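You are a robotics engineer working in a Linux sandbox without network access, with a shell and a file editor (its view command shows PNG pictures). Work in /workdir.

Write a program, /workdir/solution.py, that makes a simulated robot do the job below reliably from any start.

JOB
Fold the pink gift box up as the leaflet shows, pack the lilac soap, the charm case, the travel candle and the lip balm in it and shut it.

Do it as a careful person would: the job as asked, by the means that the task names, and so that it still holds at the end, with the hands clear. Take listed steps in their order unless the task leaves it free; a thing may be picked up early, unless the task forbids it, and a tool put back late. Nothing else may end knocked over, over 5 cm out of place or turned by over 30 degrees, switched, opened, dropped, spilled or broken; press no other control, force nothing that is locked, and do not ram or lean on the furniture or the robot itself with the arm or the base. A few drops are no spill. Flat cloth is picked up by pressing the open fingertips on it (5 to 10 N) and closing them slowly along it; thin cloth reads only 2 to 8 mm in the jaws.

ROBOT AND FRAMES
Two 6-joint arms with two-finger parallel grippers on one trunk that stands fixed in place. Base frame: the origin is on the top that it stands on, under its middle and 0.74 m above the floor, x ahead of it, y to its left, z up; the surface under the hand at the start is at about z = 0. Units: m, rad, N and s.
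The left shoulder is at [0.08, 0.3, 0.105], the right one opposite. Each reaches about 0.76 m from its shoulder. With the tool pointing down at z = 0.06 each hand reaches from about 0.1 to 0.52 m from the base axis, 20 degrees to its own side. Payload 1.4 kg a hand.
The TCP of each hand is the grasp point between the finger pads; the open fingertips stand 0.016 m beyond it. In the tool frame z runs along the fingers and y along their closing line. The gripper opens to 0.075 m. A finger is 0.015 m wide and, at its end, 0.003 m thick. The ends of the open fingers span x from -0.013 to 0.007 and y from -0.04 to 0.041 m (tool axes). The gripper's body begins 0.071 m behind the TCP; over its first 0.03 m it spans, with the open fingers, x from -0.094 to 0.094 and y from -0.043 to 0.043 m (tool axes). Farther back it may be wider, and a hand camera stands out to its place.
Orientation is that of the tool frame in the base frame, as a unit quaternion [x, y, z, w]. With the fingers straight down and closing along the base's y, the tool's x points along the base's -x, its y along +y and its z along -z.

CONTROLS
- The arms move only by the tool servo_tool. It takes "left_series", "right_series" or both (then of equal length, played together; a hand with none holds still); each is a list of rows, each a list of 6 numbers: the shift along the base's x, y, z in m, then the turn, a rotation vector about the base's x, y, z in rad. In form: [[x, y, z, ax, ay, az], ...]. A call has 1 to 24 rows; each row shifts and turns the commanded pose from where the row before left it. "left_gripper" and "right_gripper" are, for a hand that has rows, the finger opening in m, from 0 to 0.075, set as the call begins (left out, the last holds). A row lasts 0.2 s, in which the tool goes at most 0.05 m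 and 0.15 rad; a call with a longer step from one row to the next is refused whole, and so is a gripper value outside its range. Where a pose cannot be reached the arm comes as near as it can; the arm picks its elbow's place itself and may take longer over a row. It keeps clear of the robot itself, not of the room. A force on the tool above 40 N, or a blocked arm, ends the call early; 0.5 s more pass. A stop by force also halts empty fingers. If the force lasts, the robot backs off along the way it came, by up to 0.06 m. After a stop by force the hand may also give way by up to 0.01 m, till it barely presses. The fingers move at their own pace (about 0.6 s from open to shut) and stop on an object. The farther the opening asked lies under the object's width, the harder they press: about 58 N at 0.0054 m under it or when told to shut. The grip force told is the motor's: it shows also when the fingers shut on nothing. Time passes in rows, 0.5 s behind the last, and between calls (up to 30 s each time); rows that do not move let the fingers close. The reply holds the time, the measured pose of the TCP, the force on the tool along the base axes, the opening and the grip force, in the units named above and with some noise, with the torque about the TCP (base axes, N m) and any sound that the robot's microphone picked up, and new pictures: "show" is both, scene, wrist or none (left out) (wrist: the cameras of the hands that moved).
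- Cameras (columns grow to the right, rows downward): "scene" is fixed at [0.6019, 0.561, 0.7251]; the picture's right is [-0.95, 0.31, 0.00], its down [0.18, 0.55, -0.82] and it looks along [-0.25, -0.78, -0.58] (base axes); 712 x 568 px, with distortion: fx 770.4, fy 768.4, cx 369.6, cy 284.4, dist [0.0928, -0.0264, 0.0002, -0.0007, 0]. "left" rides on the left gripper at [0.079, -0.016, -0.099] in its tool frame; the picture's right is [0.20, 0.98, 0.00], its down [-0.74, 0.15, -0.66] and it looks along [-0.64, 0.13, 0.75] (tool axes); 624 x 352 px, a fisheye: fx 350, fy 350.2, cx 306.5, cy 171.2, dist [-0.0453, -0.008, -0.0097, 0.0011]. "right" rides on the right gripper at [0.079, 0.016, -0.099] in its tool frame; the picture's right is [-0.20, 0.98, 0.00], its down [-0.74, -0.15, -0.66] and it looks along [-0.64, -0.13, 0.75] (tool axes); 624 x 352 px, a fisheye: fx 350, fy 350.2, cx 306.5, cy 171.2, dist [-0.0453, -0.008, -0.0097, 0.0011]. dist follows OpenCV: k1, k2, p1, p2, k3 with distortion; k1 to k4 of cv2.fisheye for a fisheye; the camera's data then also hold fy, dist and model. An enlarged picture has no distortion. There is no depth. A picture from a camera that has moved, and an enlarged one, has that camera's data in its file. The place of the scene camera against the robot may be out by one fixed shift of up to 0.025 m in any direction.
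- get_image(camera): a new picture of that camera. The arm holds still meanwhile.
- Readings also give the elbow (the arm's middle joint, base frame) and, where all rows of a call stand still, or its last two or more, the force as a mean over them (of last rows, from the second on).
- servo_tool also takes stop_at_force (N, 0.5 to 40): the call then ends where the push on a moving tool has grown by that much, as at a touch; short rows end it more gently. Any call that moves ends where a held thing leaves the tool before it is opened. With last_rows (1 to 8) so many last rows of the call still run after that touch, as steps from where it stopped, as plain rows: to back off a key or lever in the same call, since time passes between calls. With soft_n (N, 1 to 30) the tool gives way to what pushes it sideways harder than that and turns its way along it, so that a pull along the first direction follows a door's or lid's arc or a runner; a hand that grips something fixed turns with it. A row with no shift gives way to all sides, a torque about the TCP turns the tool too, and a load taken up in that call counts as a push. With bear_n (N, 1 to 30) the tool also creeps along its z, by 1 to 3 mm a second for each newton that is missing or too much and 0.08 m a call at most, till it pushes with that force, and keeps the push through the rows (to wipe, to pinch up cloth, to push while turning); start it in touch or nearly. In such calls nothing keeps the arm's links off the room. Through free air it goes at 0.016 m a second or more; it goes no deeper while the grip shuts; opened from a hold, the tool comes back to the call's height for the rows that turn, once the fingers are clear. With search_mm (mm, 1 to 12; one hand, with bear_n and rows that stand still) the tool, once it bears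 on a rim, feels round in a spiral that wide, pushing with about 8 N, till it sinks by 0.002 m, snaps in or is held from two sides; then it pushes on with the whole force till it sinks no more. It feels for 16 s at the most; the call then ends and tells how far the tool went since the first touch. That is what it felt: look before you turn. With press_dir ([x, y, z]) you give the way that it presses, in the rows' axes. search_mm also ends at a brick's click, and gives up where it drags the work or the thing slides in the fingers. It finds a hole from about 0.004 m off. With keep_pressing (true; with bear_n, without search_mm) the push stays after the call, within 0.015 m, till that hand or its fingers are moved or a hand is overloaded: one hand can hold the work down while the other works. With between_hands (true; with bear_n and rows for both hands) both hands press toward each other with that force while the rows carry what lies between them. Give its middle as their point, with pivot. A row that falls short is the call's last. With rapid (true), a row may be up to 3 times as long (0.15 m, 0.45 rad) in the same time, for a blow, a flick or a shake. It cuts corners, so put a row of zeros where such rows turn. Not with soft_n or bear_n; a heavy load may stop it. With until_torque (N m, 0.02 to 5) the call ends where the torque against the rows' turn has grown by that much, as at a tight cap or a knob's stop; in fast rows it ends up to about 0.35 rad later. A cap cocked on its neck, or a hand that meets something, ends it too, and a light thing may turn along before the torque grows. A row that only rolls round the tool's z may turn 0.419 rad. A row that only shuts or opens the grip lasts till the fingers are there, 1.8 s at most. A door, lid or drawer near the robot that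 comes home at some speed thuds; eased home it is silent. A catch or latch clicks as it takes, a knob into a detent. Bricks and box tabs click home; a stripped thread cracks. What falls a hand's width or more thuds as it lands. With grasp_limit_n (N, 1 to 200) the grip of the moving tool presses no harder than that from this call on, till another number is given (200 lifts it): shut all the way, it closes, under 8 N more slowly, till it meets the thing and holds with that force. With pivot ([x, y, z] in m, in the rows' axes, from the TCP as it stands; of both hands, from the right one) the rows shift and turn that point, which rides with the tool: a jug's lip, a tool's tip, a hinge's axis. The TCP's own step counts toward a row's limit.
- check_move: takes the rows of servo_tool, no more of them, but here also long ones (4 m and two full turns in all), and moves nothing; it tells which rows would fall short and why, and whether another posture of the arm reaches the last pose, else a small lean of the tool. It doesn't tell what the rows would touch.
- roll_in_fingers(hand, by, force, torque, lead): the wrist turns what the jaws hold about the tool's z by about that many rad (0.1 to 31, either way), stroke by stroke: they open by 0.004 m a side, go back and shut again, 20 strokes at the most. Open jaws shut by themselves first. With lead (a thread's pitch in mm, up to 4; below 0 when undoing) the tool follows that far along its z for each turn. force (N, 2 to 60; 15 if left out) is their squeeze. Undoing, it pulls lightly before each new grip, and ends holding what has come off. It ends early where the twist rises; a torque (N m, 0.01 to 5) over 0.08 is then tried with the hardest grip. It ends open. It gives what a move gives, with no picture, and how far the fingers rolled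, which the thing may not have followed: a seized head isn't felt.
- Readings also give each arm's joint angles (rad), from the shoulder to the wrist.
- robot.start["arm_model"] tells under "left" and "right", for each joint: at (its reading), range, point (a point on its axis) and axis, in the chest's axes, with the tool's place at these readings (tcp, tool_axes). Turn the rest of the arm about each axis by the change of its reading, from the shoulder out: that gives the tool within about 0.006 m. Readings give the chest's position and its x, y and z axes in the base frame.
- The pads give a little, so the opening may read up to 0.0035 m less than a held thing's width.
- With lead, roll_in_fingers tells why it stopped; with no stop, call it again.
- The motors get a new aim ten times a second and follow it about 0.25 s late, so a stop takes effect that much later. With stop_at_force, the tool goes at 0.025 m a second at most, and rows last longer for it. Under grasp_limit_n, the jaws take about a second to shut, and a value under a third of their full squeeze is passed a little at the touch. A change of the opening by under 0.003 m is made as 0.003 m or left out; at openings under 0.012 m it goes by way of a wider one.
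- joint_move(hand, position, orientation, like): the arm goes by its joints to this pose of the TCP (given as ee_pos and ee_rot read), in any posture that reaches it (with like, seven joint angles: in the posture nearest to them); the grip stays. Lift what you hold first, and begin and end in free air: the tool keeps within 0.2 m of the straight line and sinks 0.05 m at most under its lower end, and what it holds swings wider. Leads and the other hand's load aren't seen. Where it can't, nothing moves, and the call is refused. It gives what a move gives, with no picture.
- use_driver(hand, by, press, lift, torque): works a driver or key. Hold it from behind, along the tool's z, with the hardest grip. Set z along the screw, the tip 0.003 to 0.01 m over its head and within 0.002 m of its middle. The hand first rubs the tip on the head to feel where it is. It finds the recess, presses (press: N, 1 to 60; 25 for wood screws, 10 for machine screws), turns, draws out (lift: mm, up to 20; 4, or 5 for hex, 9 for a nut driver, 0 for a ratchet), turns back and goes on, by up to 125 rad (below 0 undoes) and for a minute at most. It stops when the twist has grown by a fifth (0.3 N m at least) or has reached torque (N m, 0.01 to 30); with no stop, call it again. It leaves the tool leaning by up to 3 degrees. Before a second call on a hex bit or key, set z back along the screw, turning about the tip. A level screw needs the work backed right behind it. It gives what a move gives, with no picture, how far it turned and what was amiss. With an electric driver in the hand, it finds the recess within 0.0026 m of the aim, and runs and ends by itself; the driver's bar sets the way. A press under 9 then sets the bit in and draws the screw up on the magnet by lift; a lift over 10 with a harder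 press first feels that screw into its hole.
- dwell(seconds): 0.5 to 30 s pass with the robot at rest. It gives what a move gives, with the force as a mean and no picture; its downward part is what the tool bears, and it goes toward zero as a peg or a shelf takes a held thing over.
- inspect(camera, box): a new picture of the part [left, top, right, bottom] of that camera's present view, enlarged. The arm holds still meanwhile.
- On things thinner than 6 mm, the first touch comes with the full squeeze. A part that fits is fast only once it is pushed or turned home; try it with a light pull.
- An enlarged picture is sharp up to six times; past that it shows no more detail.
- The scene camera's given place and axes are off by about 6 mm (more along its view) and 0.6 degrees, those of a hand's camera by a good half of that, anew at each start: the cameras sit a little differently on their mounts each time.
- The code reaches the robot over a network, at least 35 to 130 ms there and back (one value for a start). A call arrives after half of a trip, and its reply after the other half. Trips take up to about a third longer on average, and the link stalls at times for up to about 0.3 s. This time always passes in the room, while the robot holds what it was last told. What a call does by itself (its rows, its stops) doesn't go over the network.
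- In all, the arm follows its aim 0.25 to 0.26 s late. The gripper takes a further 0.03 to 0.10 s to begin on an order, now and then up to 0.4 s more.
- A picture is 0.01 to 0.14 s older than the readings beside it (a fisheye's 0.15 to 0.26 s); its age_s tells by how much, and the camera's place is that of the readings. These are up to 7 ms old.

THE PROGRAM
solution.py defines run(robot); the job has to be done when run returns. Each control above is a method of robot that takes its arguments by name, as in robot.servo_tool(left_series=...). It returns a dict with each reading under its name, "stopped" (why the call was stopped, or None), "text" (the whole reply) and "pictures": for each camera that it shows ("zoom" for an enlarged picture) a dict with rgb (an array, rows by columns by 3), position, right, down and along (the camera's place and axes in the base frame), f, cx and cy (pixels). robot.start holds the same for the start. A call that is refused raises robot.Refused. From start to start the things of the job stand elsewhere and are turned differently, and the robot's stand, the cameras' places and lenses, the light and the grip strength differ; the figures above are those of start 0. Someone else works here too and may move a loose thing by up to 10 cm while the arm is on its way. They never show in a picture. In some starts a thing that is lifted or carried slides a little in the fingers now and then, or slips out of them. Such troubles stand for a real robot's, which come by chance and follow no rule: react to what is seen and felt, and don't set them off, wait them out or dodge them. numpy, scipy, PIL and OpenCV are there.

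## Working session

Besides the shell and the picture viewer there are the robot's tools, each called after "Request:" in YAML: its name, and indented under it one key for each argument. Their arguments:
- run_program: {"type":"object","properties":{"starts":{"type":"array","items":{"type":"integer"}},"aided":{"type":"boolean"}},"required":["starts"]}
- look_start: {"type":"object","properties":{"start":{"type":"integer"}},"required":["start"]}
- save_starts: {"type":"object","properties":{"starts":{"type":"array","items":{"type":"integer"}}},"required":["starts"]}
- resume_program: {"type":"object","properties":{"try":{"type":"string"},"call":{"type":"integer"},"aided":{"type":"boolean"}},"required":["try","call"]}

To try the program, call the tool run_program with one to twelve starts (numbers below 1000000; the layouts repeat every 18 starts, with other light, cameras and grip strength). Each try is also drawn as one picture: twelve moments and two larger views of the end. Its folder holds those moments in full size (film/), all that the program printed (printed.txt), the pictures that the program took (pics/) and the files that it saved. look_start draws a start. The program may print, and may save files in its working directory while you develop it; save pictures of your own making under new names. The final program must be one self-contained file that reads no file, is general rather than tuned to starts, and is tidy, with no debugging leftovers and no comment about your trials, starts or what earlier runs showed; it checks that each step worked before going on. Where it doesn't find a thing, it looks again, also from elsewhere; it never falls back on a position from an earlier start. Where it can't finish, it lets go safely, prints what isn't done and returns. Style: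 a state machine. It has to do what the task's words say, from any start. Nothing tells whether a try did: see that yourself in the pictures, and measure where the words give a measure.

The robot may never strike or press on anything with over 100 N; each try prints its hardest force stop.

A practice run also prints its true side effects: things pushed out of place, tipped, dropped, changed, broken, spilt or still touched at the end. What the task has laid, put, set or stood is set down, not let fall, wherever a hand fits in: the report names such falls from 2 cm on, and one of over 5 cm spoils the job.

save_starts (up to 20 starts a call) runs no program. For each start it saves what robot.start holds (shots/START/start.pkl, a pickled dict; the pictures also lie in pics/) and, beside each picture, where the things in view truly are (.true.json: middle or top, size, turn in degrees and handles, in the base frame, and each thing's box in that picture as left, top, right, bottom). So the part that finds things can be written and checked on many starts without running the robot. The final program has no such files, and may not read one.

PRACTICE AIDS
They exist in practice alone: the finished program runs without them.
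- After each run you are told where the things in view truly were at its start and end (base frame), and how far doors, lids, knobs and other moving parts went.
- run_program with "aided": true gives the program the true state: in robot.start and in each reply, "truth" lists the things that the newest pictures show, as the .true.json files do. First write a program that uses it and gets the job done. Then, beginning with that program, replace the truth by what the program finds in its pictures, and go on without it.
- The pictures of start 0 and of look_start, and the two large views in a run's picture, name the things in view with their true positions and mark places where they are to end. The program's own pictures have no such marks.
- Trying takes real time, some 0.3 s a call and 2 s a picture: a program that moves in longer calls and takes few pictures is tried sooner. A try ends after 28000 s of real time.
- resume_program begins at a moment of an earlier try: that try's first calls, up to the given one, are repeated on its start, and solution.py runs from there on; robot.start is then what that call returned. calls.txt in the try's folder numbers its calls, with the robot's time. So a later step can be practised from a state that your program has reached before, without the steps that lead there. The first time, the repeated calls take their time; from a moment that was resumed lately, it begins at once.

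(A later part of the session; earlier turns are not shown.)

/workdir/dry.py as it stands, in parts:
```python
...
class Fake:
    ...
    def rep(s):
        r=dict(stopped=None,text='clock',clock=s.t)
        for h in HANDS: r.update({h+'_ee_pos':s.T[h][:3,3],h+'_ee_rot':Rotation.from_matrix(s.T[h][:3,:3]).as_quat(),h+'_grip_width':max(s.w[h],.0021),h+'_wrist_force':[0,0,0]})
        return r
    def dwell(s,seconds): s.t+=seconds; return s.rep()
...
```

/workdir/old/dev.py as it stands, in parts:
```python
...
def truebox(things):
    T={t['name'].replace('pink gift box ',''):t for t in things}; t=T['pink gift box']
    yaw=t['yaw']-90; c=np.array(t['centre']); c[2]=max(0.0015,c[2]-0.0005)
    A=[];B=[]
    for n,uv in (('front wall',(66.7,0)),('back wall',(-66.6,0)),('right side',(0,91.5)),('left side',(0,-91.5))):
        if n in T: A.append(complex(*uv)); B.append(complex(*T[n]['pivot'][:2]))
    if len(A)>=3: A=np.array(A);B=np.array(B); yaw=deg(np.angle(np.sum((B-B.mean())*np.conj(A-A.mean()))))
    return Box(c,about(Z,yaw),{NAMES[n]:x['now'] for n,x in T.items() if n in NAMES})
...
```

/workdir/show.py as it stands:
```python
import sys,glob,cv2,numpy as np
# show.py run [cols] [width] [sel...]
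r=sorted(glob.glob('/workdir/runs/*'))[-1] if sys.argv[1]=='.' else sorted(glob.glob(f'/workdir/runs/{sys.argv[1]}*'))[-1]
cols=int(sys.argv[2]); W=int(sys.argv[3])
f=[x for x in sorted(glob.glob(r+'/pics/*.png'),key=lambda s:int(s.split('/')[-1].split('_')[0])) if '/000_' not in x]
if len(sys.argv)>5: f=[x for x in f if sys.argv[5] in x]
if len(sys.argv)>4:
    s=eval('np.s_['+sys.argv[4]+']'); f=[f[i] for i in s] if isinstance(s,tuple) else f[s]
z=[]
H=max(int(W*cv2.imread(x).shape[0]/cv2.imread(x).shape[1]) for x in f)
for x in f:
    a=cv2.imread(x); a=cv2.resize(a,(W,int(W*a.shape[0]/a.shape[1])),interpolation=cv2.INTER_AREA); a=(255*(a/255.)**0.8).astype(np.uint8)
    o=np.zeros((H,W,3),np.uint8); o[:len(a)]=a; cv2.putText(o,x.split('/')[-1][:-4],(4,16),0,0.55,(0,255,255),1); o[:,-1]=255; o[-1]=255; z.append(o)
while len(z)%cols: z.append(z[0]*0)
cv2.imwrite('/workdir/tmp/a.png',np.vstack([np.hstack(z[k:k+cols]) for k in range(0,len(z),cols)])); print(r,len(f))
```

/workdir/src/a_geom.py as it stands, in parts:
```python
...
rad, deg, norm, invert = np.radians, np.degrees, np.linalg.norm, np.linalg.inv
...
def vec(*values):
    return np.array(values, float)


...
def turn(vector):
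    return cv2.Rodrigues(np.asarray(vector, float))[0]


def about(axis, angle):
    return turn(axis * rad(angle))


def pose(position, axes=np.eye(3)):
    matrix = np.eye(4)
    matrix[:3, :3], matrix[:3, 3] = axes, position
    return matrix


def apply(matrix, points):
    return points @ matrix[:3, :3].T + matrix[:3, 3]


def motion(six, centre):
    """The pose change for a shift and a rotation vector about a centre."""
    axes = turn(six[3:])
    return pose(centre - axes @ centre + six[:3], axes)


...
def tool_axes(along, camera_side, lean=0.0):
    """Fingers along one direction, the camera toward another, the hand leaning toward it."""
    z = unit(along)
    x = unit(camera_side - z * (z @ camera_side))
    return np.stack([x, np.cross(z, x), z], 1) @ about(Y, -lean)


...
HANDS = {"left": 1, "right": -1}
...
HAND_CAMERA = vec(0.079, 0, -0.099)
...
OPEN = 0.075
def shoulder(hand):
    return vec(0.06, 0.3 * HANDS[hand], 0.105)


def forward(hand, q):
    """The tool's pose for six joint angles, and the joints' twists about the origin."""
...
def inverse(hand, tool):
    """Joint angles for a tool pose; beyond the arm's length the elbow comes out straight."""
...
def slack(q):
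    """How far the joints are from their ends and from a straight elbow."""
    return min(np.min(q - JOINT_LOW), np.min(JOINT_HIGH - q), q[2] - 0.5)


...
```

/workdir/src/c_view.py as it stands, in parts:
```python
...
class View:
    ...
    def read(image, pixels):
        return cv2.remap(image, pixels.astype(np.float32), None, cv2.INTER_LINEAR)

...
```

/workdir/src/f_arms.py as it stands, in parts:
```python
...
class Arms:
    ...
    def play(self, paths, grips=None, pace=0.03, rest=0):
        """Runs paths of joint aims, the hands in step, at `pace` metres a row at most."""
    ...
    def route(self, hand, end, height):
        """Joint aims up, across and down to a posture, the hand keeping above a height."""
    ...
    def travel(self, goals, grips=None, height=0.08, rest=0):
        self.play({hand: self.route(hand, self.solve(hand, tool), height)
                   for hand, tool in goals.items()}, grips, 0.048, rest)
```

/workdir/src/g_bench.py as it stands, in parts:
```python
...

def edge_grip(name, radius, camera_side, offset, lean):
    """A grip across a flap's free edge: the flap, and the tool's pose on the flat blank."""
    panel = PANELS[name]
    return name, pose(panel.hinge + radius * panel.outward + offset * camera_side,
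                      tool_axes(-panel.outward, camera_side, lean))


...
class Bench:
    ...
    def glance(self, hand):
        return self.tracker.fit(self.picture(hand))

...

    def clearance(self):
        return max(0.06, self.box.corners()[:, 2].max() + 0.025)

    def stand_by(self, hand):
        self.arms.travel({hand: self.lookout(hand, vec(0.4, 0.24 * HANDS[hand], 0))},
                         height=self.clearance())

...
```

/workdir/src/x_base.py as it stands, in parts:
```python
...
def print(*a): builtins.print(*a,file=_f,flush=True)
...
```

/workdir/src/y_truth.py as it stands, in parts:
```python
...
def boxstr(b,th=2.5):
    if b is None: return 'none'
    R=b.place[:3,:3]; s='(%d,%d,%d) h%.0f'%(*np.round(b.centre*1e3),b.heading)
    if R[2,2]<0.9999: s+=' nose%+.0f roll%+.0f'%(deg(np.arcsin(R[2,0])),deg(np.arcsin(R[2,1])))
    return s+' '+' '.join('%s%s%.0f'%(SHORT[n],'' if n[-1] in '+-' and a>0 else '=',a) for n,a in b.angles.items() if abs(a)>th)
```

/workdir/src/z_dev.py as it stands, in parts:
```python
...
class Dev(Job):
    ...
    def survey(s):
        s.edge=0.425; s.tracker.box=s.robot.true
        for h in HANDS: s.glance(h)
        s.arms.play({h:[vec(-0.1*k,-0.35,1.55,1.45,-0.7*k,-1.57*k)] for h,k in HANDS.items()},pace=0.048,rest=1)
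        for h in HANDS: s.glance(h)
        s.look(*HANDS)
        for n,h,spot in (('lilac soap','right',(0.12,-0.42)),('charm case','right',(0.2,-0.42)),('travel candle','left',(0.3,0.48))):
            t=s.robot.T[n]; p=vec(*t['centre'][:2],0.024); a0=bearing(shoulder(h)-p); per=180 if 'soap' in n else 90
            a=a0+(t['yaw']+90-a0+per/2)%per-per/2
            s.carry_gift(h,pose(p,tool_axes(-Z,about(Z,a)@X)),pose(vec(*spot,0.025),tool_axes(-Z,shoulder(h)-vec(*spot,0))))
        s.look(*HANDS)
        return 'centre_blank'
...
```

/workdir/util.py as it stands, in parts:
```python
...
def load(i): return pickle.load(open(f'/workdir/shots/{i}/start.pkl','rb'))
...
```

```bash
cd /workdir && cat > tmp/t7.py <<'E'
exec(open('/workdir/dev.py').read())
import re
D=sum([pickle.load(open(f,'rb')) for f in glob.glob('/workdir/runs/024*/log.pkl')],[])
def parse(t):
    o={}
    for l in t.split('\n'):
        m=re.match(r'(\w+) hand would fall short: row ([\d, ]+) \(row \d+: ([^;]*);',l)
        if m: o[m[1]]=([int(x) for x in m[2].split(',')],m[3])
    return o
E
cat > tmp/t8.py <<'E'
exec(open('/workdir/tmp/t7.py').read())
import collections
print(collections.Counter(tuple((h,v[1][-14:]) for h,v in parse(t).items()) for P,t in D))
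ok=[norm(P['left'][-1][:3,3]-P['right'][-1][:3,3]) for P,t in D if not parse(t)]; print(np.sort(ok)[:30].round(3))
for P,t in D:
    for h,(rows,why) in parse(t).items():
        if 'body' in why:
            T=P[h][rows[0]]; print(h[0],rows[0],T[:3,3].round(2),'cam',apply(T,HAND_CAMERA).round(2),'heel',apply(T,vec(-.095,0,-.07)).round(2),inverse(h,T).round(1))
E
python3 tmp/t8.py | head -24
```

```text
Counter({(): 173, (('left', ' the other arm'), ('right', ' the other arm')): 72, (('left', "e robot's body"),): 26, (('left', "e robot's body"), ('right', "e robot's body")): 21, (('right', "e robot's body"),): 17, (('left', ' the other arm'),): 17, (('left', "e robot's body"), ('right', ' the other arm')): 6, (('left', ' the other arm'), ('right', "e robot's body")): 4, (('right', ' the other arm'),): 4})
[0.003 0.004 0.004 0.005 0.006 0.008 0.008 0.008 0.012 0.013 0.013 0.015 0.016 0.017 0.017 0.018 0.018 0.018 0.019 0.021 0.022 0.023 0.024 0.024 0.025 0.025 0.026 0.026 0.028 0.029]
r 7 [ 0.14 -0.18  0.09] cam [ 0.11 -0.27  0.18] heel [ 0.07 -0.1   0.15] [ 1.8 -0.5  2.4  1.2 -0.6 -0.2]
l 7 [0.15 0.18 0.03] cam [0.21 0.19 0.14] heel [0.06 0.14 0.08] [-1.4 -0.3  2.5  1.1  0.2  1.3]
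r 6 [ 0.16 -0.16  0.07] cam [ 0.14 -0.27  0.12] heel [ 0.12 -0.11  0.16] [ 1.2 -0.8  2.6  0.8 -0.1 -0.5]
l 7 [0.15 0.11 0.03] cam [0.16 0.09 0.16] heel [0.03 0.11 0.03] [-1.8  0.1  2.4  0.9  0.6  1.3]
r 22 [0.15 0.05 0.03] cam [ 0.22 -0.    0.12] heel [0.05 0.02 0.08] [ 1.5  0.   2.4  0.2 -0.1 -1.7]
l 13 [0.04 0.06 0.13] cam [0.1  0.1  0.23] heel [-0.07  0.08  0.18] [-2.  -0.3  2.2  1.   0.3  1.1]
l 7 [0.14 0.18 0.09] cam [0.19 0.29 0.14] heel [0.05 0.18 0.17] [-1.1 -1.4  2.7  1.1 -0.2  1.3]
l 6 [0.15 0.22 0.06] cam [0.09 0.3  0.14] heel [0.22 0.18 0.15] [-0.5 -0.6  2.5  1.1 -0.2  0.2]
r 6 [ 0.19 -0.22  0.06] cam [ 0.14 -0.32  0.12] heel [ 0.23 -0.17  0.16] [ 0.4 -0.6  2.5  1.   0.3 -0.6]
l 7 [0.16 0.2  0.03] cam [0.06 0.23 0.09] heel [0.23 0.25 0.11] [-0.1 -1.   2.8  0.8 -0.5 -0.3]
l 7 [0.13 0.14 0.03] cam [0.04 0.17 0.12] heel [0.21 0.22 0.07] [-0.4 -0.9  2.9  0.6 -0.6 -1. ]
l 7 [0.18 0.17 0.03] cam [0.12 0.27 0.09] heel [0.2  0.12 0.13] [-0.9 -0.6  2.6  0.7 -0.   0.2]
r 7 [ 0.21 -0.14  0.03] cam [ 0.12 -0.22  0.06] heel [ 0.22 -0.11  0.14] [ 0.9 -0.6  2.7  0.4 -0.2  0.1]
l 13 [0.14 0.06 0.03] cam [0.16 0.12 0.14] heel [0.05 0.   0.08] [-1.6  0.1  2.2  0.8  0.3  0.8]
r 7 [ 0.2  -0.22  0.1 ] cam [ 0.13 -0.31  0.14] heel [ 0.22 -0.18  0.2 ] [ 0.5 -0.8  2.5  1.   0.2 -0.5]
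l 7 [0.11 0.2  0.09] cam [0.04 0.3  0.14] heel [0.05 0.12 0.16] [-2.2 -0.4  2.5  1.4  0.8 -0.8]
r 7 [ 0.12 -0.14  0.16] cam [ 0.1  -0.26  0.16] heel [ 0.1  -0.13  0.27] [ 1.3 -1.1  2.4  0.9 -0.  -0.2]
r 6 [ 0.18 -0.16  0.07] cam [ 0.11 -0.26  0.09] heel [ 0.19 -0.13  0.18] [ 0.9 -0.9  2.7  0.7 -0.1 -0.1]
l 7 [0.14 0.15 0.03] cam [0.15 0.25 0.11] heel [0.06 0.1  0.1 ] [-1.6 -0.7  2.7  0.7  0.3  0.6]
r 6 [ 0.17 -0.17  0.06] cam [ 0.13 -0.25  0.14] heel [ 0.18 -0.09  0.13] [ 1.1 -0.4  2.4  0.9 -0.2 -0.2]
l 6 [0.14 0.22 0.07] cam [0.04 0.24 0.14] heel [0.21 0.26 0.16] [-0.2 -1.   2.6  1.1 -0.3 -0.4]
l 7 [0.1  0.18 0.03] cam [-0.02  0.2   0.07] heel [0.14 0.16 0.14] [-1.7 -0.5  2.6  1.1  0.6 -1.5]Exception ignored on flushing sys.stdout:
BrokenPipeError: [Errno 32] Broken pipe
```

```bash
cd /workdir && cat > guard.py <<'E'
def parts(h,q):
    T,_=forward(h,q); s=HANDS[h]; R1=turn(q[0]*Z); p2=shoulder(h)+R1@vec(.02,0,0); p3=p2+R1@turn(q[1]*Y)@vec(0,0,.264); R3=R1@turn((q[1]+q[2]-np.pi/2)*Y); p4=p3+R3@vec(.245,0,.06); p5=apply(T,vec(-.044,0,-.1663))
    L=lambda a,b,n=6: np.linspace(a,b,n)
    return dict(motor=apply(T,L(vec(-.044,0,-.08),vec(-.044,0,-.18))),body=apply(T,np.array([(x,y,-.065) for x in (-.085,-.045,-.005) for y in(-.025,.025)])),cam=apply(T,L(vec(-.02,0,-.12),vec(.085,-.016*s,-.105))),
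      wrist=L(p4,p5,3),fore=L(p3+R3@vec(0.04,0,.06),p4),upper=L(p2,p3,12),foot=L(shoulder(h)*(1,1,.3),shoulder(h),4))
MAST=np.linspace(vec(0,0,0),vec(0,0,.5),30)
def dmin(a,b): return norm(a[:,None]-b[None],axis=2).min()
def dists(ql,qr):
    A,B=parts('left',ql),parts('right',qr); K=['motor','body','cam','wrist','fore']
    o={}
    for a in K:
        for b in K: k=tuple(sorted((a,b))); o[k]=min(o.get(k,9),dmin(A[a],B[b]))
    return o
def own(h,q):
    A=parts(h,q); return {**{(a,'mast'):dmin(A[a],MAST) for a in('motor','body','cam','wrist')},**{(a,b):dmin(A[a],A[b]) for a in('motor','body','cam') for b in('upper','foot')}}
E
cat > tmp/t9.py <<'E'
exec(open('/workdir/tmp/t7.py').read()); exec(open('/workdir/guard.py').read())
free=[];hit=[];ofree=[];ohit=[]
for P,t in D:
    o=parse(t); first=min([v[0][0] for v in o.values()]+[25]); Q={h:[inverse(h,T) for T in P[h]] for h in P}
    if first>8: free.append(dists(Q['left'][first-1],Q['right'][first-1]))
    for h in P:
        for i in range(3,first,1): ofree.append(own(h,Q[h][i]))
        if h in o and o[h][0][0]==first:
            if 'body' in o[h][1]: ohit.append(own(h,Q[h][first]))
            else: hit.append(dists(Q['left'][first],Q['right'][first]))
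TH={}
for F,H in((free,hit),(ofree,ohit)):
    th={k:np.sort([f[k] for f in F])[:3] for k in F[0]}; 
    for k in th: print(k,th[k].round(3),sum(min(th,key=lambda k:h[k]-th[k][0])==k for h in H))
    print('hit excess',np.percentile([min(h[k]-th[k][0] for k in th) for h in H],[10,50,80,90,100]).round(3))
E
python3 tmp/t9.py
```

```text
('motor', 'motor') [0.004 0.017 0.018] 0
('body', 'motor') [0.005 0.01  0.011] 10
('cam', 'motor') [0.002 0.005 0.007] 7
('motor', 'wrist') [0.009 0.022 0.026] 0
('fore', 'motor') [0.02  0.026 0.032] 0
('body', 'body') [0.001 0.005 0.005] 37
('body', 'cam') [0.005 0.008 0.009] 13
('body', 'wrist') [0.004 0.006 0.011] 0
('body', 'fore') [0.032 0.038 0.039] 15
('cam', 'cam') [0.004 0.007 0.008] 6
('cam', 'wrist') [0.023 0.024 0.025] 10
('cam', 'fore') [0.009 0.025 0.043] 0
('wrist', 'wrist') [0.028 0.033 0.034] 0
('fore', 'wrist') [0.022 0.026 0.026] 0
('fore', 'fore') [0.01  0.017 0.018] 0
hit excess [0.011 0.041 0.078 0.094 0.126]
('motor', 'mast') [0.056 0.057 0.058] 0
('body', 'mast') [0.033 0.037 0.042] 5
('cam', 'mast') [0.037 0.038 0.039] 2
('wrist', 'mast') [0.061 0.062 0.062] 6
('motor', 'upper') [0.088 0.089 0.091] 5
('motor', 'foot') [0.102 0.106 0.106] 0
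('body', 'upper') [0.082 0.084 0.085] 17
('body', 'foot') [0.097 0.098 0.101] 12
('cam', 'upper') [0.049 0.057 0.061] 27
('cam', 'foot') [0.062 0.062 0.063] 9
hit excess [-0.02   0.002  0.01   0.019  0.066]
```

```bash
cd /workdir && cat > tmp/t8.py <<'E'
exec(open('/workdir/tmp/t7.py').read()); exec(open('/workdir/guard.py').read())
print(''.join('.' if not parse(t) else 'o' if 'other' in t else 'b' for P,t in D))
n=0
for P,t in D:
    o=parse(t)
    if 'other arm' in t and 'body' not in t and n<14:
        n+=1; f=min(v[0][0] for v in o.values()); d=dists(*[inverse(h,P[h][f]) for h in HANDS]); print({h[0]:(v[0][0],v[0][-1]) for h,v in o.items()},[(k,round(float(d[k]),3)) for k in sorted(d,key=d.get)[:2]], [P[h][f][:3,3].round(2) for h in HANDS])
E
python3 tmp/t8.py
```

```text
oooo..b.obb...o.o....oo.oooo..o.oo..o.o.oo.o.o.ooo.ooo....oooo...o.o.oooooob.o.ooo.oooo.o........o..oo.o.oooo.oo...oo..oo...o.o..oo..o..oo..o....o..oooo.....bo..oo..bob.oo.o..o.o..oo....oo..oooo.oo.o....ooo.b...o..o.....oo......ooo....o.o..o...o..ooo..oo.oo.ooobo.oboo.oo.oooo.o.o....o..ob...ooo..oo.b..ooob...o....oo...o.oo.o...o...o.oo.b.
{'l': (23, 24), 'r': (24, 24)} [(('body', 'body'), 0.013), (('body', 'motor'), 0.022)] [array([ 0.33, -0.06,  0.03]), array([ 0.3 , -0.08,  0.03])]
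{'l': (24, 24)} [(('body', 'body'), 0.042), (('body', 'motor'), 0.07)] [array([0.32, 0.06, 0.07]), array([0.22, 0.06, 0.14])]
{'l': (21, 22), 'r': (21, 22)} [(('body', 'body'), 0.098), (('body', 'motor'), 0.125)] [array([0.21, 0.03, 0.03]), array([ 0.19, -0.03,  0.16])]
{'l': (24, 24)} [(('cam', 'cam'), 0.017), (('body', 'cam'), 0.021)] [array([ 0.35, -0.07,  0.03]), array([ 0.3 , -0.07,  0.03])]
{'l': (20, 22), 'r': (21, 22)} [(('body', 'body'), 0.03), (('body', 'motor'), 0.069)] [array([0.25, 0.09, 0.03]), array([0.23, 0.01, 0.03])]
{'l': (19, 21), 'r': (20, 21)} [(('body', 'motor'), 0.076), (('body', 'wrist'), 0.077)] [array([0.35, 0.06, 0.1 ]), array([ 0.38, -0.04,  0.03])]
{'l': (22, 24), 'r': (23, 24)} [(('cam', 'motor'), 0.025), (('body', 'cam'), 0.03)] [array([ 0.27, -0.02,  0.03]), array([ 0.27, -0.06,  0.03])]
{'l': (20, 22), 'r': (21, 22)} [(('body', 'body'), 0.036), (('body', 'cam'), 0.077)] [array([0.32, 0.06, 0.06]), array([ 0.35, -0.02,  0.03])]
{'l': (13, 15), 'r': (14, 15)} [(('cam', 'wrist'), 0.112), (('cam', 'motor'), 0.113)] [array([0.21, 0.13, 0.06]), array([ 0.18, -0.09,  0.07])]
{'l': (21, 21)} [(('body', 'cam'), 0.063), (('body', 'motor'), 0.083)] [array([0.21, 0.09, 0.12]), array([0.29, 0.03, 0.05])]
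{'l': (21, 22), 'r': (20, 21)} [(('body', 'cam'), 0.032), (('body', 'body'), 0.056)] [array([ 0.33, -0.02,  0.03]), array([ 0.26, -0.1 ,  0.03])]
{'l': (23, 24), 'r': (24, 24)} [(('body', 'body'), 0.021), (('body', 'motor'), 0.027)] [array([ 0.2 , -0.05,  0.03]), array([ 0.27, -0.07,  0.03])]
{'l': (12, 14), 'r': (13, 14)} [(('body', 'motor'), 0.129), (('body', 'wrist'), 0.131)] [array([0.26, 0.12, 0.03]), array([ 0.24, -0.12,  0.08])]
{'l': (21, 23), 'r': (22, 23)} [(('body', 'body'), 0.01), (('body', 'motor'), 0.044)] [array([0.26, 0.01, 0.03]), array([ 0.22, -0.05,  0.03])]
```

```bash
cd /workdir && python3 - <<'E'
exec(open('/workdir/dev.py').read()); exec(open('/workdir/guard.py').read())
def lookout(h,t,tilt,az,dist):
    s=HANDS[h]; way=about(Z,-s*az)@X
    axes=tool_axes(-Z,way,-(tilt+41)); cam=t+dist*(np.cos(rad(tilt))*Z-np.sin(rad(tilt))*way)
    return pose(cam-axes@HAND_CAMERA,axes)
for tilt,dist in ((15,.38),(22,.38),(30,.38)):
  for az in (80,90,100,110):
    T={h:lookout(h,vec(.3,0,0),tilt,az,dist) for h in HANDS}; d=dists(*[inverse(h,T[h]) for h in HANDS])
    print(tilt,az,T['left'][:3,3].round(2),inverse('left',T['left']).round(1),round(min(d.values()),2),[round(float(slack(inverse('left',lookout('left',vec(x,y,0),tilt,az,dist)))),2) for x in(.22,.3,.4) for y in(-.05,.05)])
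E
```

```text
15 80 [0.29 0.06 0.25] [-0.4 -0.4  2.2  0.7 -0.8 -2.4] 0.2 [-0.74, -0.19, -0.54, -0.05, -0.38, 0.02]
15 90 [0.3  0.06 0.25] [-0.3 -0.2  2.   0.9 -0.9 -2.1] 0.2 [-0.47, 0.19, -0.27, 0.29, -0.1, 0.27]
15 100 [0.31 0.06 0.25] [-0.3  0.   1.8  1.2 -1.  -1.8] 0.19 [-0.17, 0.11, 0.04, 0.08, 0.21, -0.08]
15 110 [0.32 0.06 0.25] [-0.3  0.2  1.5  1.5 -1.  -1.4] 0.18 [0.16, -0.08, 0.24, -0.16, -0.16, -0.46]
22 80 [0.28 0.09 0.24] [-0.2 -0.5  2.3  0.6 -1.  -2.3] 0.29 [-0.72, 0.19, -0.53, 0.16, -0.38, 0.15]
22 90 [0.3  0.09 0.24] [-0.2 -0.2  2.1  0.9 -1.1 -1.9] 0.29 [-0.41, 0.11, -0.21, 0.22, -0.05, 0.21]
22 100 [0.32 0.09 0.24] [-0.2  0.1  1.8  1.3 -1.1 -1.5] 0.28 [-0.05, -0.07, 0.17, -0.06, 0.33, -0.19]
22 110 [0.33 0.08 0.24] [-0.2  0.3  1.5  1.6 -1.1 -1.2] 0.26 [0.36, -0.22, 0.18, -0.3, -0.23, -0.62]
30 80 [0.28 0.12 0.22] [-0.1 -0.5  2.5  0.6 -1.2 -2.2] 0.36 [-0.7, -0.1, -0.53, 0.3, -0.4, 0.3]
30 90 [0.3  0.12 0.22] [-0.  -0.1  2.2  1.  -1.2 -1.7] 0.37 [-0.34, -0.16, -0.14, -0.0, 0.02, 0.03]
30 100 [0.32 0.12 0.22] [-0.   0.2  1.8  1.5 -1.2 -1.2] 0.36 [0.17, -0.26, 0.3, -0.25, 0.25, -0.4]
30 110 [0.34 0.11 0.22] [-0.1  0.5  1.5  1.8 -1.1 -0.8] 0.33 [0.24, -0.37, 0.0, -0.46, -0.43, -0.84]
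```

```bash
cd /workdir && python3 - <<'E'
s=open('src/g_bench.py').read()
a=s.index('    def lookout'); b=s.index('    def clearance')
s=s[:a]+'''    def pose_arms(self, hands, posture):
        self.arms.play({hand: self.arms.route(hand, mirrored(hand, posture), self.clearance())
                        for hand in hands}, dict.fromkeys(hands, OPEN), 0.048, rest=1)

    def look(self, *hands):
        self.pose_arms(hands, LOOKOUT)
        for hand in hands:
            self.glance(hand)

'''+s[b:]
s=s.replace('''        self.arms.travel({hand: self.lookout(hand, vec(0.4, 0.24 * HANDS[hand], 0))},
                         height=self.clearance())''','''        self.pose_arms([hand], STAND_BY)''')
s=s.replace('''def edge_grip(''','''LOOKOUT = vec(-0.2, -0.03, 1.85, 1.15, -1.03, -1.7)
STAND_BY = vec(-0.05, 0.1, 1.65, 1.2, 0, 0)


def mirrored(hand, posture):
    return posture * vec(HANDS[hand], 1, 1, 1, HANDS[hand], HANDS[hand])


def edge_grip(''',1)
open('src/g_bench.py','w').write(s)
s=open('dry.py').read()
s=s.replace("st=int(","exec(open('/workdir/guard.py').read())\nOWN={('motor','mast'):.062,('body','mast'):.045,('cam','mast'):.045,('wrist','mast'):.066,('motor','upper'):.094,('motor','foot'):.11,('body','upper'):.09,('body','foot'):.105,('cam','upper'):.065,('cam','foot'):.068}\nst=int(")
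a=s.index("        for h in HANDS:\n            s.w[h]"); b=s.index("        s.t+=.6")
s=s[:a]+'''        n=max(len(k.get(h+'_series',())) for h in HANDS); W={}
        for i in range(n):
            for h in HANDS:
                s.w[h]=k.get(h+'_gripper',s.w[h])
                if h+'_series' not in k: continue
                row=np.array(k[h+'_series'][i]); assert norm(row[:3])<=.05 and norm(row[3:])<=.15,row
                s.T[h]=motion(row,s.T[h][:3,3])@s.T[h]; q=inverse(h,s.T[h])
                if slack(q)<0.02: W['tight',h]=q.round(2)
                for kk,d in own(h,q).items():
                    if d<OWN[kk]: W[h,kk]=round(min(float(d),W.get((h,kk),9)),3)
            R=dict(motor=.04,body=.025,cam=.025,wrist=.05,fore=.04)
            for kk,d in dists(*[inverse(h,s.T[h]) for h in HANDS]).items():
                d=float(d-R[kk[0]]-R[kk[1]])
                if d<0.025: W[kk]=round(min(d,W.get(kk,9)),3)
        if W: G['say']('   warn',[f.name for f in traceback.extract_stack()[3:-3]],W)
'''+s[b:]
open('dry.py','w').write(s)
E
./mkdev && python3 dry.py
```

```text
== survey call 1 t 0 (198,74,2) h1 
   warn ['carry_gift', 'travel'] {('right', ('cam', 'upper')): 0.044, ('right', ('cam', 'foot')): 0.065}
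   warn ['carry_gift', 'move'] {('right', ('cam', 'upper')): 0.04, ('right', ('cam', 'foot')): 0.057}
   warn ['carry_gift', 'grip'] {('right', ('cam', 'upper')): 0.04, ('right', ('cam', 'foot')): 0.057}
   warn ['carry_gift', 'rise'] {('right', ('cam', 'upper')): 0.04, ('right', ('cam', 'foot')): 0.057}
   warn ['carry_gift', 'travel'] {('right', ('cam', 'upper')): 0.057}
== centre_blank call 25 t 42 (198,74,2) h1 
== overhang call 25 t 42 (198,74,2) h1 
== fold_sides call 30 t 54 (198,74,2) h1 
   warn ['guide'] {('body', 'motor'): 0.02, ('body', 'wrist'): 0.016}
== fold_ears call 44 t 86 (198,74,2) h1 
== END done call 72 t 145 (198,74,2) h1 
```

```bash
cd /workdir && sed -i "s/(0.12,-0.42)/(0.24,-0.43)/; s/(0.2,-0.42)/(0.33,-0.43)/" src/z_dev.py && ./mkdev && python3 dry.py
```

```text
== survey call 1 t 0 (198,74,2) h1 
== centre_blank call 25 t 41 (198,74,2) h1 
== overhang call 25 t 41 (198,74,2) h1 
== fold_sides call 30 t 54 (198,74,2) h1 
   warn ['guide'] {('body', 'motor'): 0.02, ('body', 'wrist'): 0.016}
== fold_ears call 44 t 86 (198,74,2) h1 
== END done call 72 t 144 (198,74,2) h1 
```

Request:
run_program:
  starts: [15]
  aided: true

```text
start 15: the program ran to its end; ended at 153 s after 94 calls; force stops 0; side effects: pamper box lid is still touched; picture: runs/025_start15/film.png
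truly, at the start (base frame, m): pink gift box middle [0.198, 0.074, 0.002], turned 91.0 degrees; lilac soap middle [0.235, -0.197, 0.013], turned -100.0 degrees; pink gift box inside top [0.197, 0.074, 0.003], turned 91.0 degrees; charm case middle [0.198, -0.108, 0.015], turned -169.0 degrees; travel candle middle [0.369, 0.265, 0.014], turned 104.0 degrees; lip balm middle [0.21, 0.448, 0.012], turned -155.0 degrees; pink gift box right front ear middle [0.286, 0.189, 0.002], turned to -0.0 degrees (shut 90.0, open 0.0); pink gift box inner wall middle [0.336, 0.078, 0.002], turned to 0.0 degrees (shut 90.0, open 0.0); pink gift box right side middle [0.196, 0.187, 0.002], turned to 0.0 degrees (shut 90.0, open 0.0); pink gift box wall top middle [0.311, 0.077, 0.002], turned to -0.0 degrees (shut 90.0, open 0.0); pink gift box front wall middle [0.287, 0.076, 0.002], turned to -0.0 degrees (shut 90.0, open 0.0); pink gift box left front ear middle [0.291, -0.036, 0.002], turned to -0.0 degrees (shut 90.0, open 0.0); pink gift box right back ear middle [0.108, 0.185, 0.002], turned to 0.0 degrees (shut 90.0, open 0.0); pink gift box left side middle [0.201, -0.039, 0.002], turned to 0.0 degrees (shut 90.0, open 0.0); pink gift box back wall middle [0.11, 0.072, 0.002], turned to -0.0 degrees (shut 90.0, open 0.0); pink gift box left back ear middle [0.113, -0.041, 0.002], turned to 0.0 degrees (shut 90.0, open 0.0)
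truly, at the end (base frame, m): pink gift box middle [0.289, -0.017, 0.002], turned 92.0 degrees; lilac soap middle [0.245, -0.428, 0.013], turned -126.0 degrees; pink gift box inside top [0.287, -0.017, 0.003], turned 92.0 degrees; charm case middle [0.241, -0.221, 0.015], turned -166.0 degrees; travel candle middle [0.306, 0.473, 0.014], turned 128.0 degrees; lip balm middle [0.21, 0.448, 0.012], turned -155.0 degrees; pink gift box right lid wing middle [0.111, 0.079, 0.002], turned to 0.3 degrees (shut 90.0, open 0.0); pink gift box lid middle [0.118, -0.024, 0.002], turned to 0.1 degrees (shut 90.0, open 0.0); pink gift box right back ear middle [0.223, 0.056, 0.03], turned to 91.1 degrees (shut 90.0, open 0.0); pink gift box back wall middle [0.201, -0.021, 0.002], turned to -0.2 degrees (shut 90.0, open 0.0); pink gift box lid flap middle [0.039, -0.027, 0.002], turned to 0.1 degrees (shut 90.0, open 0.0); pink gift box right side middle [0.285, 0.082, 0.022], turned to 71.3 degrees (shut 90.0, open 0.0); pink gift box left lid wing middle [0.119, -0.127, 0.002], turned to 0.2 degrees (shut 90.0, open 0.0); pink gift box left back ear middle [0.206, -0.12, 0.022], turned to -1.2 degrees (shut 90.0, open 0.0); pink gift box left side middle [0.293, -0.115, 0.022], turned to 70.7 degrees (shut 90.0, open 0.0); pink gift box left front ear middle [0.383, -0.112, 0.022], turned to -0.9 degrees (shut 90.0, open 0.0)
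truly, parts that move: pink gift box right front ear turns from 90 (shut) to 0 (open) degrees: -0 at the start, -2.5 to 17.9 on the way, 5.1 at the end; pink gift box inner wall turns from 90 (shut) to 0 (open) degrees: 0 at the start, 0 to 2.2 on the way, 1.1 at the end; pink gift box right side turns from 90 (shut) to 0 (open) degrees: 0 at the start, 0 to 137.4 on the way, 71.3 at the end; pink gift box wall top turns from 90 (shut) to 0 (open) degrees: -0 at the start, -0 to 1.2 on the way, 0.1 at the end; pink gift box front wall turns from 90 (shut) to 0 (open) degrees: -0 at the start, -4.7 to 1.8 on the way, 0 at the end; pink gift box left front ear turns from 90 (shut) to 0 (open) degrees: -0 at the start, -4.8 to 2.2 on the way, -0.9 at the end; pink gift box right back ear turns from 90 (shut) to 0 (open) degrees: 0 at the start, -1.4 to 169.4 on the way, 91.1 at the end; pink gift box left side turns from 90 (shut) to 0 (open) degrees: 0 at the start, 0 to 137.7 on the way, 70.7 at the end
```

```bash
cd /workdir && ./out 200
```

```text
== survey call 1 t 1 (198,74,2) h1 
== centre_blank call 33 t 47 (198,74,2) h1 
== overhang call 33 t 47 (198,74,2) h1 
== fold_sides call 54 t 82 (379,3,2) h3 
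   60  (292,56,6) h-14 nose-2 roll+2 s+137 s-26 | w 3.6 2.1 F [-1, 5, 7] [0, -1, 0]
   65  (291,-56,10) h15 nose-1 roll-5 s+71 s-138 fe-=-4 | w 75.0 3.3 F [-1, 0, -1] [-1, -4, 9]
== fold_ears call 72 t 117 (285,-7,2) h6 s+71 s-71
   76  (284,-8,3) h5 nose+1 roll+0 fr=-5 s+108 fe+18 s-71 | w 43.8 0.0 F [6, 3, 3] [1, -2, 13]
   77  (284,-8,2) h5 s+104 fe+5 s-71 | w 11.7 0.0 F [2, 0, 0] [0, -1, 13]
   78  (284,-8,2) h5 s+101 fe+5 s-71 | w 5.1 0.0 F [2, 0, 0] [0, -2, 13]
   82  (289,-17,2) h2 s+75 fe+5 be+119 s-71 | w 44.1 0.0 F [-1, -1, 1] [0, -1, 13]
   83  (289,-17,2) h2 s+76 fe+5 be+142 s-71 | w 12.3 0.0 F [-2, 0, 1] [0, -2, 13]
   84  (289,-17,2) h2 s+86 fe+5 be+169 s-71 | w 4.5 0.0 F [-1, 0, 0] [1, -2, 12]
  >> 92 left hand out of reach, approached as far as the arm can: row 3 (row 3: the arm would meet the robot's body; short by 0.009 m and 0.035 rad)

    self.press({OTHER[hand]: apply(self.box.place, vec(-0.16, -0.06 * s, 0))}, 10)
    ~~~~~~~~~~^^^^^^^^^^^^^^^^^^^^^^^^^^^^^^^^^^^^^^^^^^^^^^^^^^^^^^^^^^^^^^^^^^^^
  File "solution.py", line 659, in press
    self.arms.play({hand: [self.arms.solve(hand, tool), self.arms.solve(hand, tool, -force * Z)]
    ~~~~~~~~~~~~~~^^^^^^^^^^^^^^^^^^^^^^^^^^^^^^^^^^^^^^^^^^^^^^^^^^^^^^^^^^^^^^^^^^^^^^^^^^^^^^
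                    for hand, tool in tools.items()}, pace=0.015)
                    ^^^^^^^^^^^^^^^^^^^^^^^^^^^^^^^^^^^^^^^^^^^^^
  File "solution.py", line 539, in play
    raise Trouble(self.reply["stopped"] or "an arm fell short of its path")
<run_path>.Trouble: an arm fell short of its path

== END fold_ears call 92 t 153 (289,-17,2) h2 s+71 fe+5 be+91 s-71
```

```bash
cd /workdir && ls runs/025_start15/pics | grep png | tr '\n' ' '; cat > lg.py <<'E'
# lg.py RUN a b [hand]: print log lines
exec(open('/workdir/dev.py').read())
d=sorted(glob.glob('/workdir/runs/'+sys.argv[1].strip('.')+'*'))[-1]; L=pickle.load(open(d+'/log.pkl','rb')); b=None
for n,name,k,r in L['log']:
    if r.get('truth'): b=truebox(r['truth'],b)
    if int(sys.argv[2])<=n<=int(sys.argv[3]) and name=='servo_tool':
        for h in HANDS:
            if h+'_series' in k: print(n,h[0],len(k[h+'_series']),(np.array(r[h+'_ee_pos'])*1e3).round().astype(int),'F',np.round(r[h+'_wrist_force']).astype(int),'w%.1f'%(r[h+'_grip_width']*1e3),end=' ')
        print(boxstr(b) if len(sys.argv)>4 else '')
E
python3 lg.py . 15 23; python3 lg.py . 34 58 b; python3 show.py . 3 620 "[-4,-3,-1]" 2>/dev/null || python3 show.py . 3 620 -4,-3,-1
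```

```text
000_left.png 000_right.png 000_scene.png 002_left.png 003_right.png 005_left.png 006_right.png 009_left.png 010_right.png 040_left.png 041_right.png 049_left.png 050_right.png 058_left.png 059_right.png 067_left.png 068_right.png 090_left.png 091_right.png 099_left.png 106_left.png 111_left.png 112_right.png 116_scene.png 117_zoom.png 15 r 1 [ 248 -433   28] F [0 0 0] w75.0 
16 r 3 [ 246 -432   74] F [ 0  2 -2] w75.0 
17 r 10 [ 198 -104   78] F [0 1 1] w75.0 
18 r 3 [ 199 -102   31] F [ 2 -1  0] w75.0 
19 r 1 [ 199 -103   30] F [-1  0  1] w0.0 
20 r 13 [ 336 -430   44] F [1 0 1] w0.0 
21 r 2 [ 336 -430   28] F [0 0 1] w0.0 
22 r 1 [ 335 -430   27] F [0 0 0] w74.7 
23 r 3 [ 333 -429   71] F [ 0  0 -2] w74.7 
34 l 13 [156 168  41] F [0 0 0] w0.0 34 r 13 [154 -25  45] F [1 0 1] w0.0 (198,74,2) h1 
35 l 4 [156 169  22] F [-1 -1 11] w0.0 35 r 4 [154 -28  23] F [0 1 9] w0.0 (198,74,2) h1 
36 l 13 [326 103  21] F [-6  4 11] w0.0 36 r 13 [ 341 -103   20] F [-5 -1  7] w0.0 (353,15,2) h5 
37 l 4 [322 104  43] F [ 1  0 -1] w0.0 37 r 4 [ 338 -104   41] F [-2  0 -1] w0.0 (354,14,2) h5 
38 l 14 [312  80 238] F [0 0 0] w74.7 38 r 14 [312 -79 239] F [ 0  0 -1] w74.7 (354,14,2) h5 
41 l 13 [312 106  45] F [ 0 -1  2] w0.0 41 r 13 [319 -89  46] F [0 1 1] w0.0 (354,14,2) h5 
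42 l 4 [309 108  22] F [1 0 6] w0.0 42 r 4 [317 -92  21] F [0 0 3] w0.0 (354,14,2) h5 
43 l 4 [339 101  21] F [-6  3  8] w0.0 43 r 4 [ 339 -103   20] F [-5 -1  7] w0.0 (375,5,2) h4 
44 l 3 [336 101  44] F [ 1  1 -2] w0.0 44 r 3 [ 337 -103   43] F [ 0  0 -1] w0.0 (375,5,2) h4 
45 l 14 [312  81 239] F [-1  1 -1] w75.0 45 r 14 [313 -79 239] F [-1  1 -1] w75.0 (375,6,2) h4 
48 l 13 [334  99  45] F [1 0 1] w0.0 48 r 13 [340 -98  44] F [0 1 1] w0.0 (375,5,2) h4 
49 l 4 [331 101  22] F [ 0 -1  6] w0.0 49 r 4 [ 338 -100   20] F [1 1 4] w0.0 (375,5,2) h4 
50 l 3 [341 102  21] F [-5  2  7] w0.0 50 r 3 [ 340 -104   20] F [-2  1  5] w0.0 (379,3,2) h2 
51 l 3 [337 103  45] F [0 0 0] w0.0 51 r 3 [ 337 -105   43] F [-1  0  0] w0.0 (379,3,2) h3 
52 l 14 [312  81 241] F [ 0  0 -1] w74.7 52 r 14 [313 -80 240] F [-1  0 -1] w74.7 (379,3,2) h3 
55 l 15 [465 169  17] F [0 0 0] w43.8 55 r 15 [ 480 -154   16] F [0 0 1] w43.5 (379,3,2) h2 
56 l 1 [463 169  15] F [2 0 1] w43.8 56 r 1 [ 478 -154    9] F [-2  1  1] w43.5 (379,3,2) h2 
57 l 1 [463 167  15] F [2 0 1] w43.8 57 r 1 [ 478 -154    9] F [0 0 0] w43.5 (379,3,2) h2 
58 l 3 [465 130  18] F [0 0 0] w43.8 58 r 3 [ 475 -116    8] F [ 0 -1 -1] w43.5 (379,3,2) h2 
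/workdir/runs/025_start15 3
```

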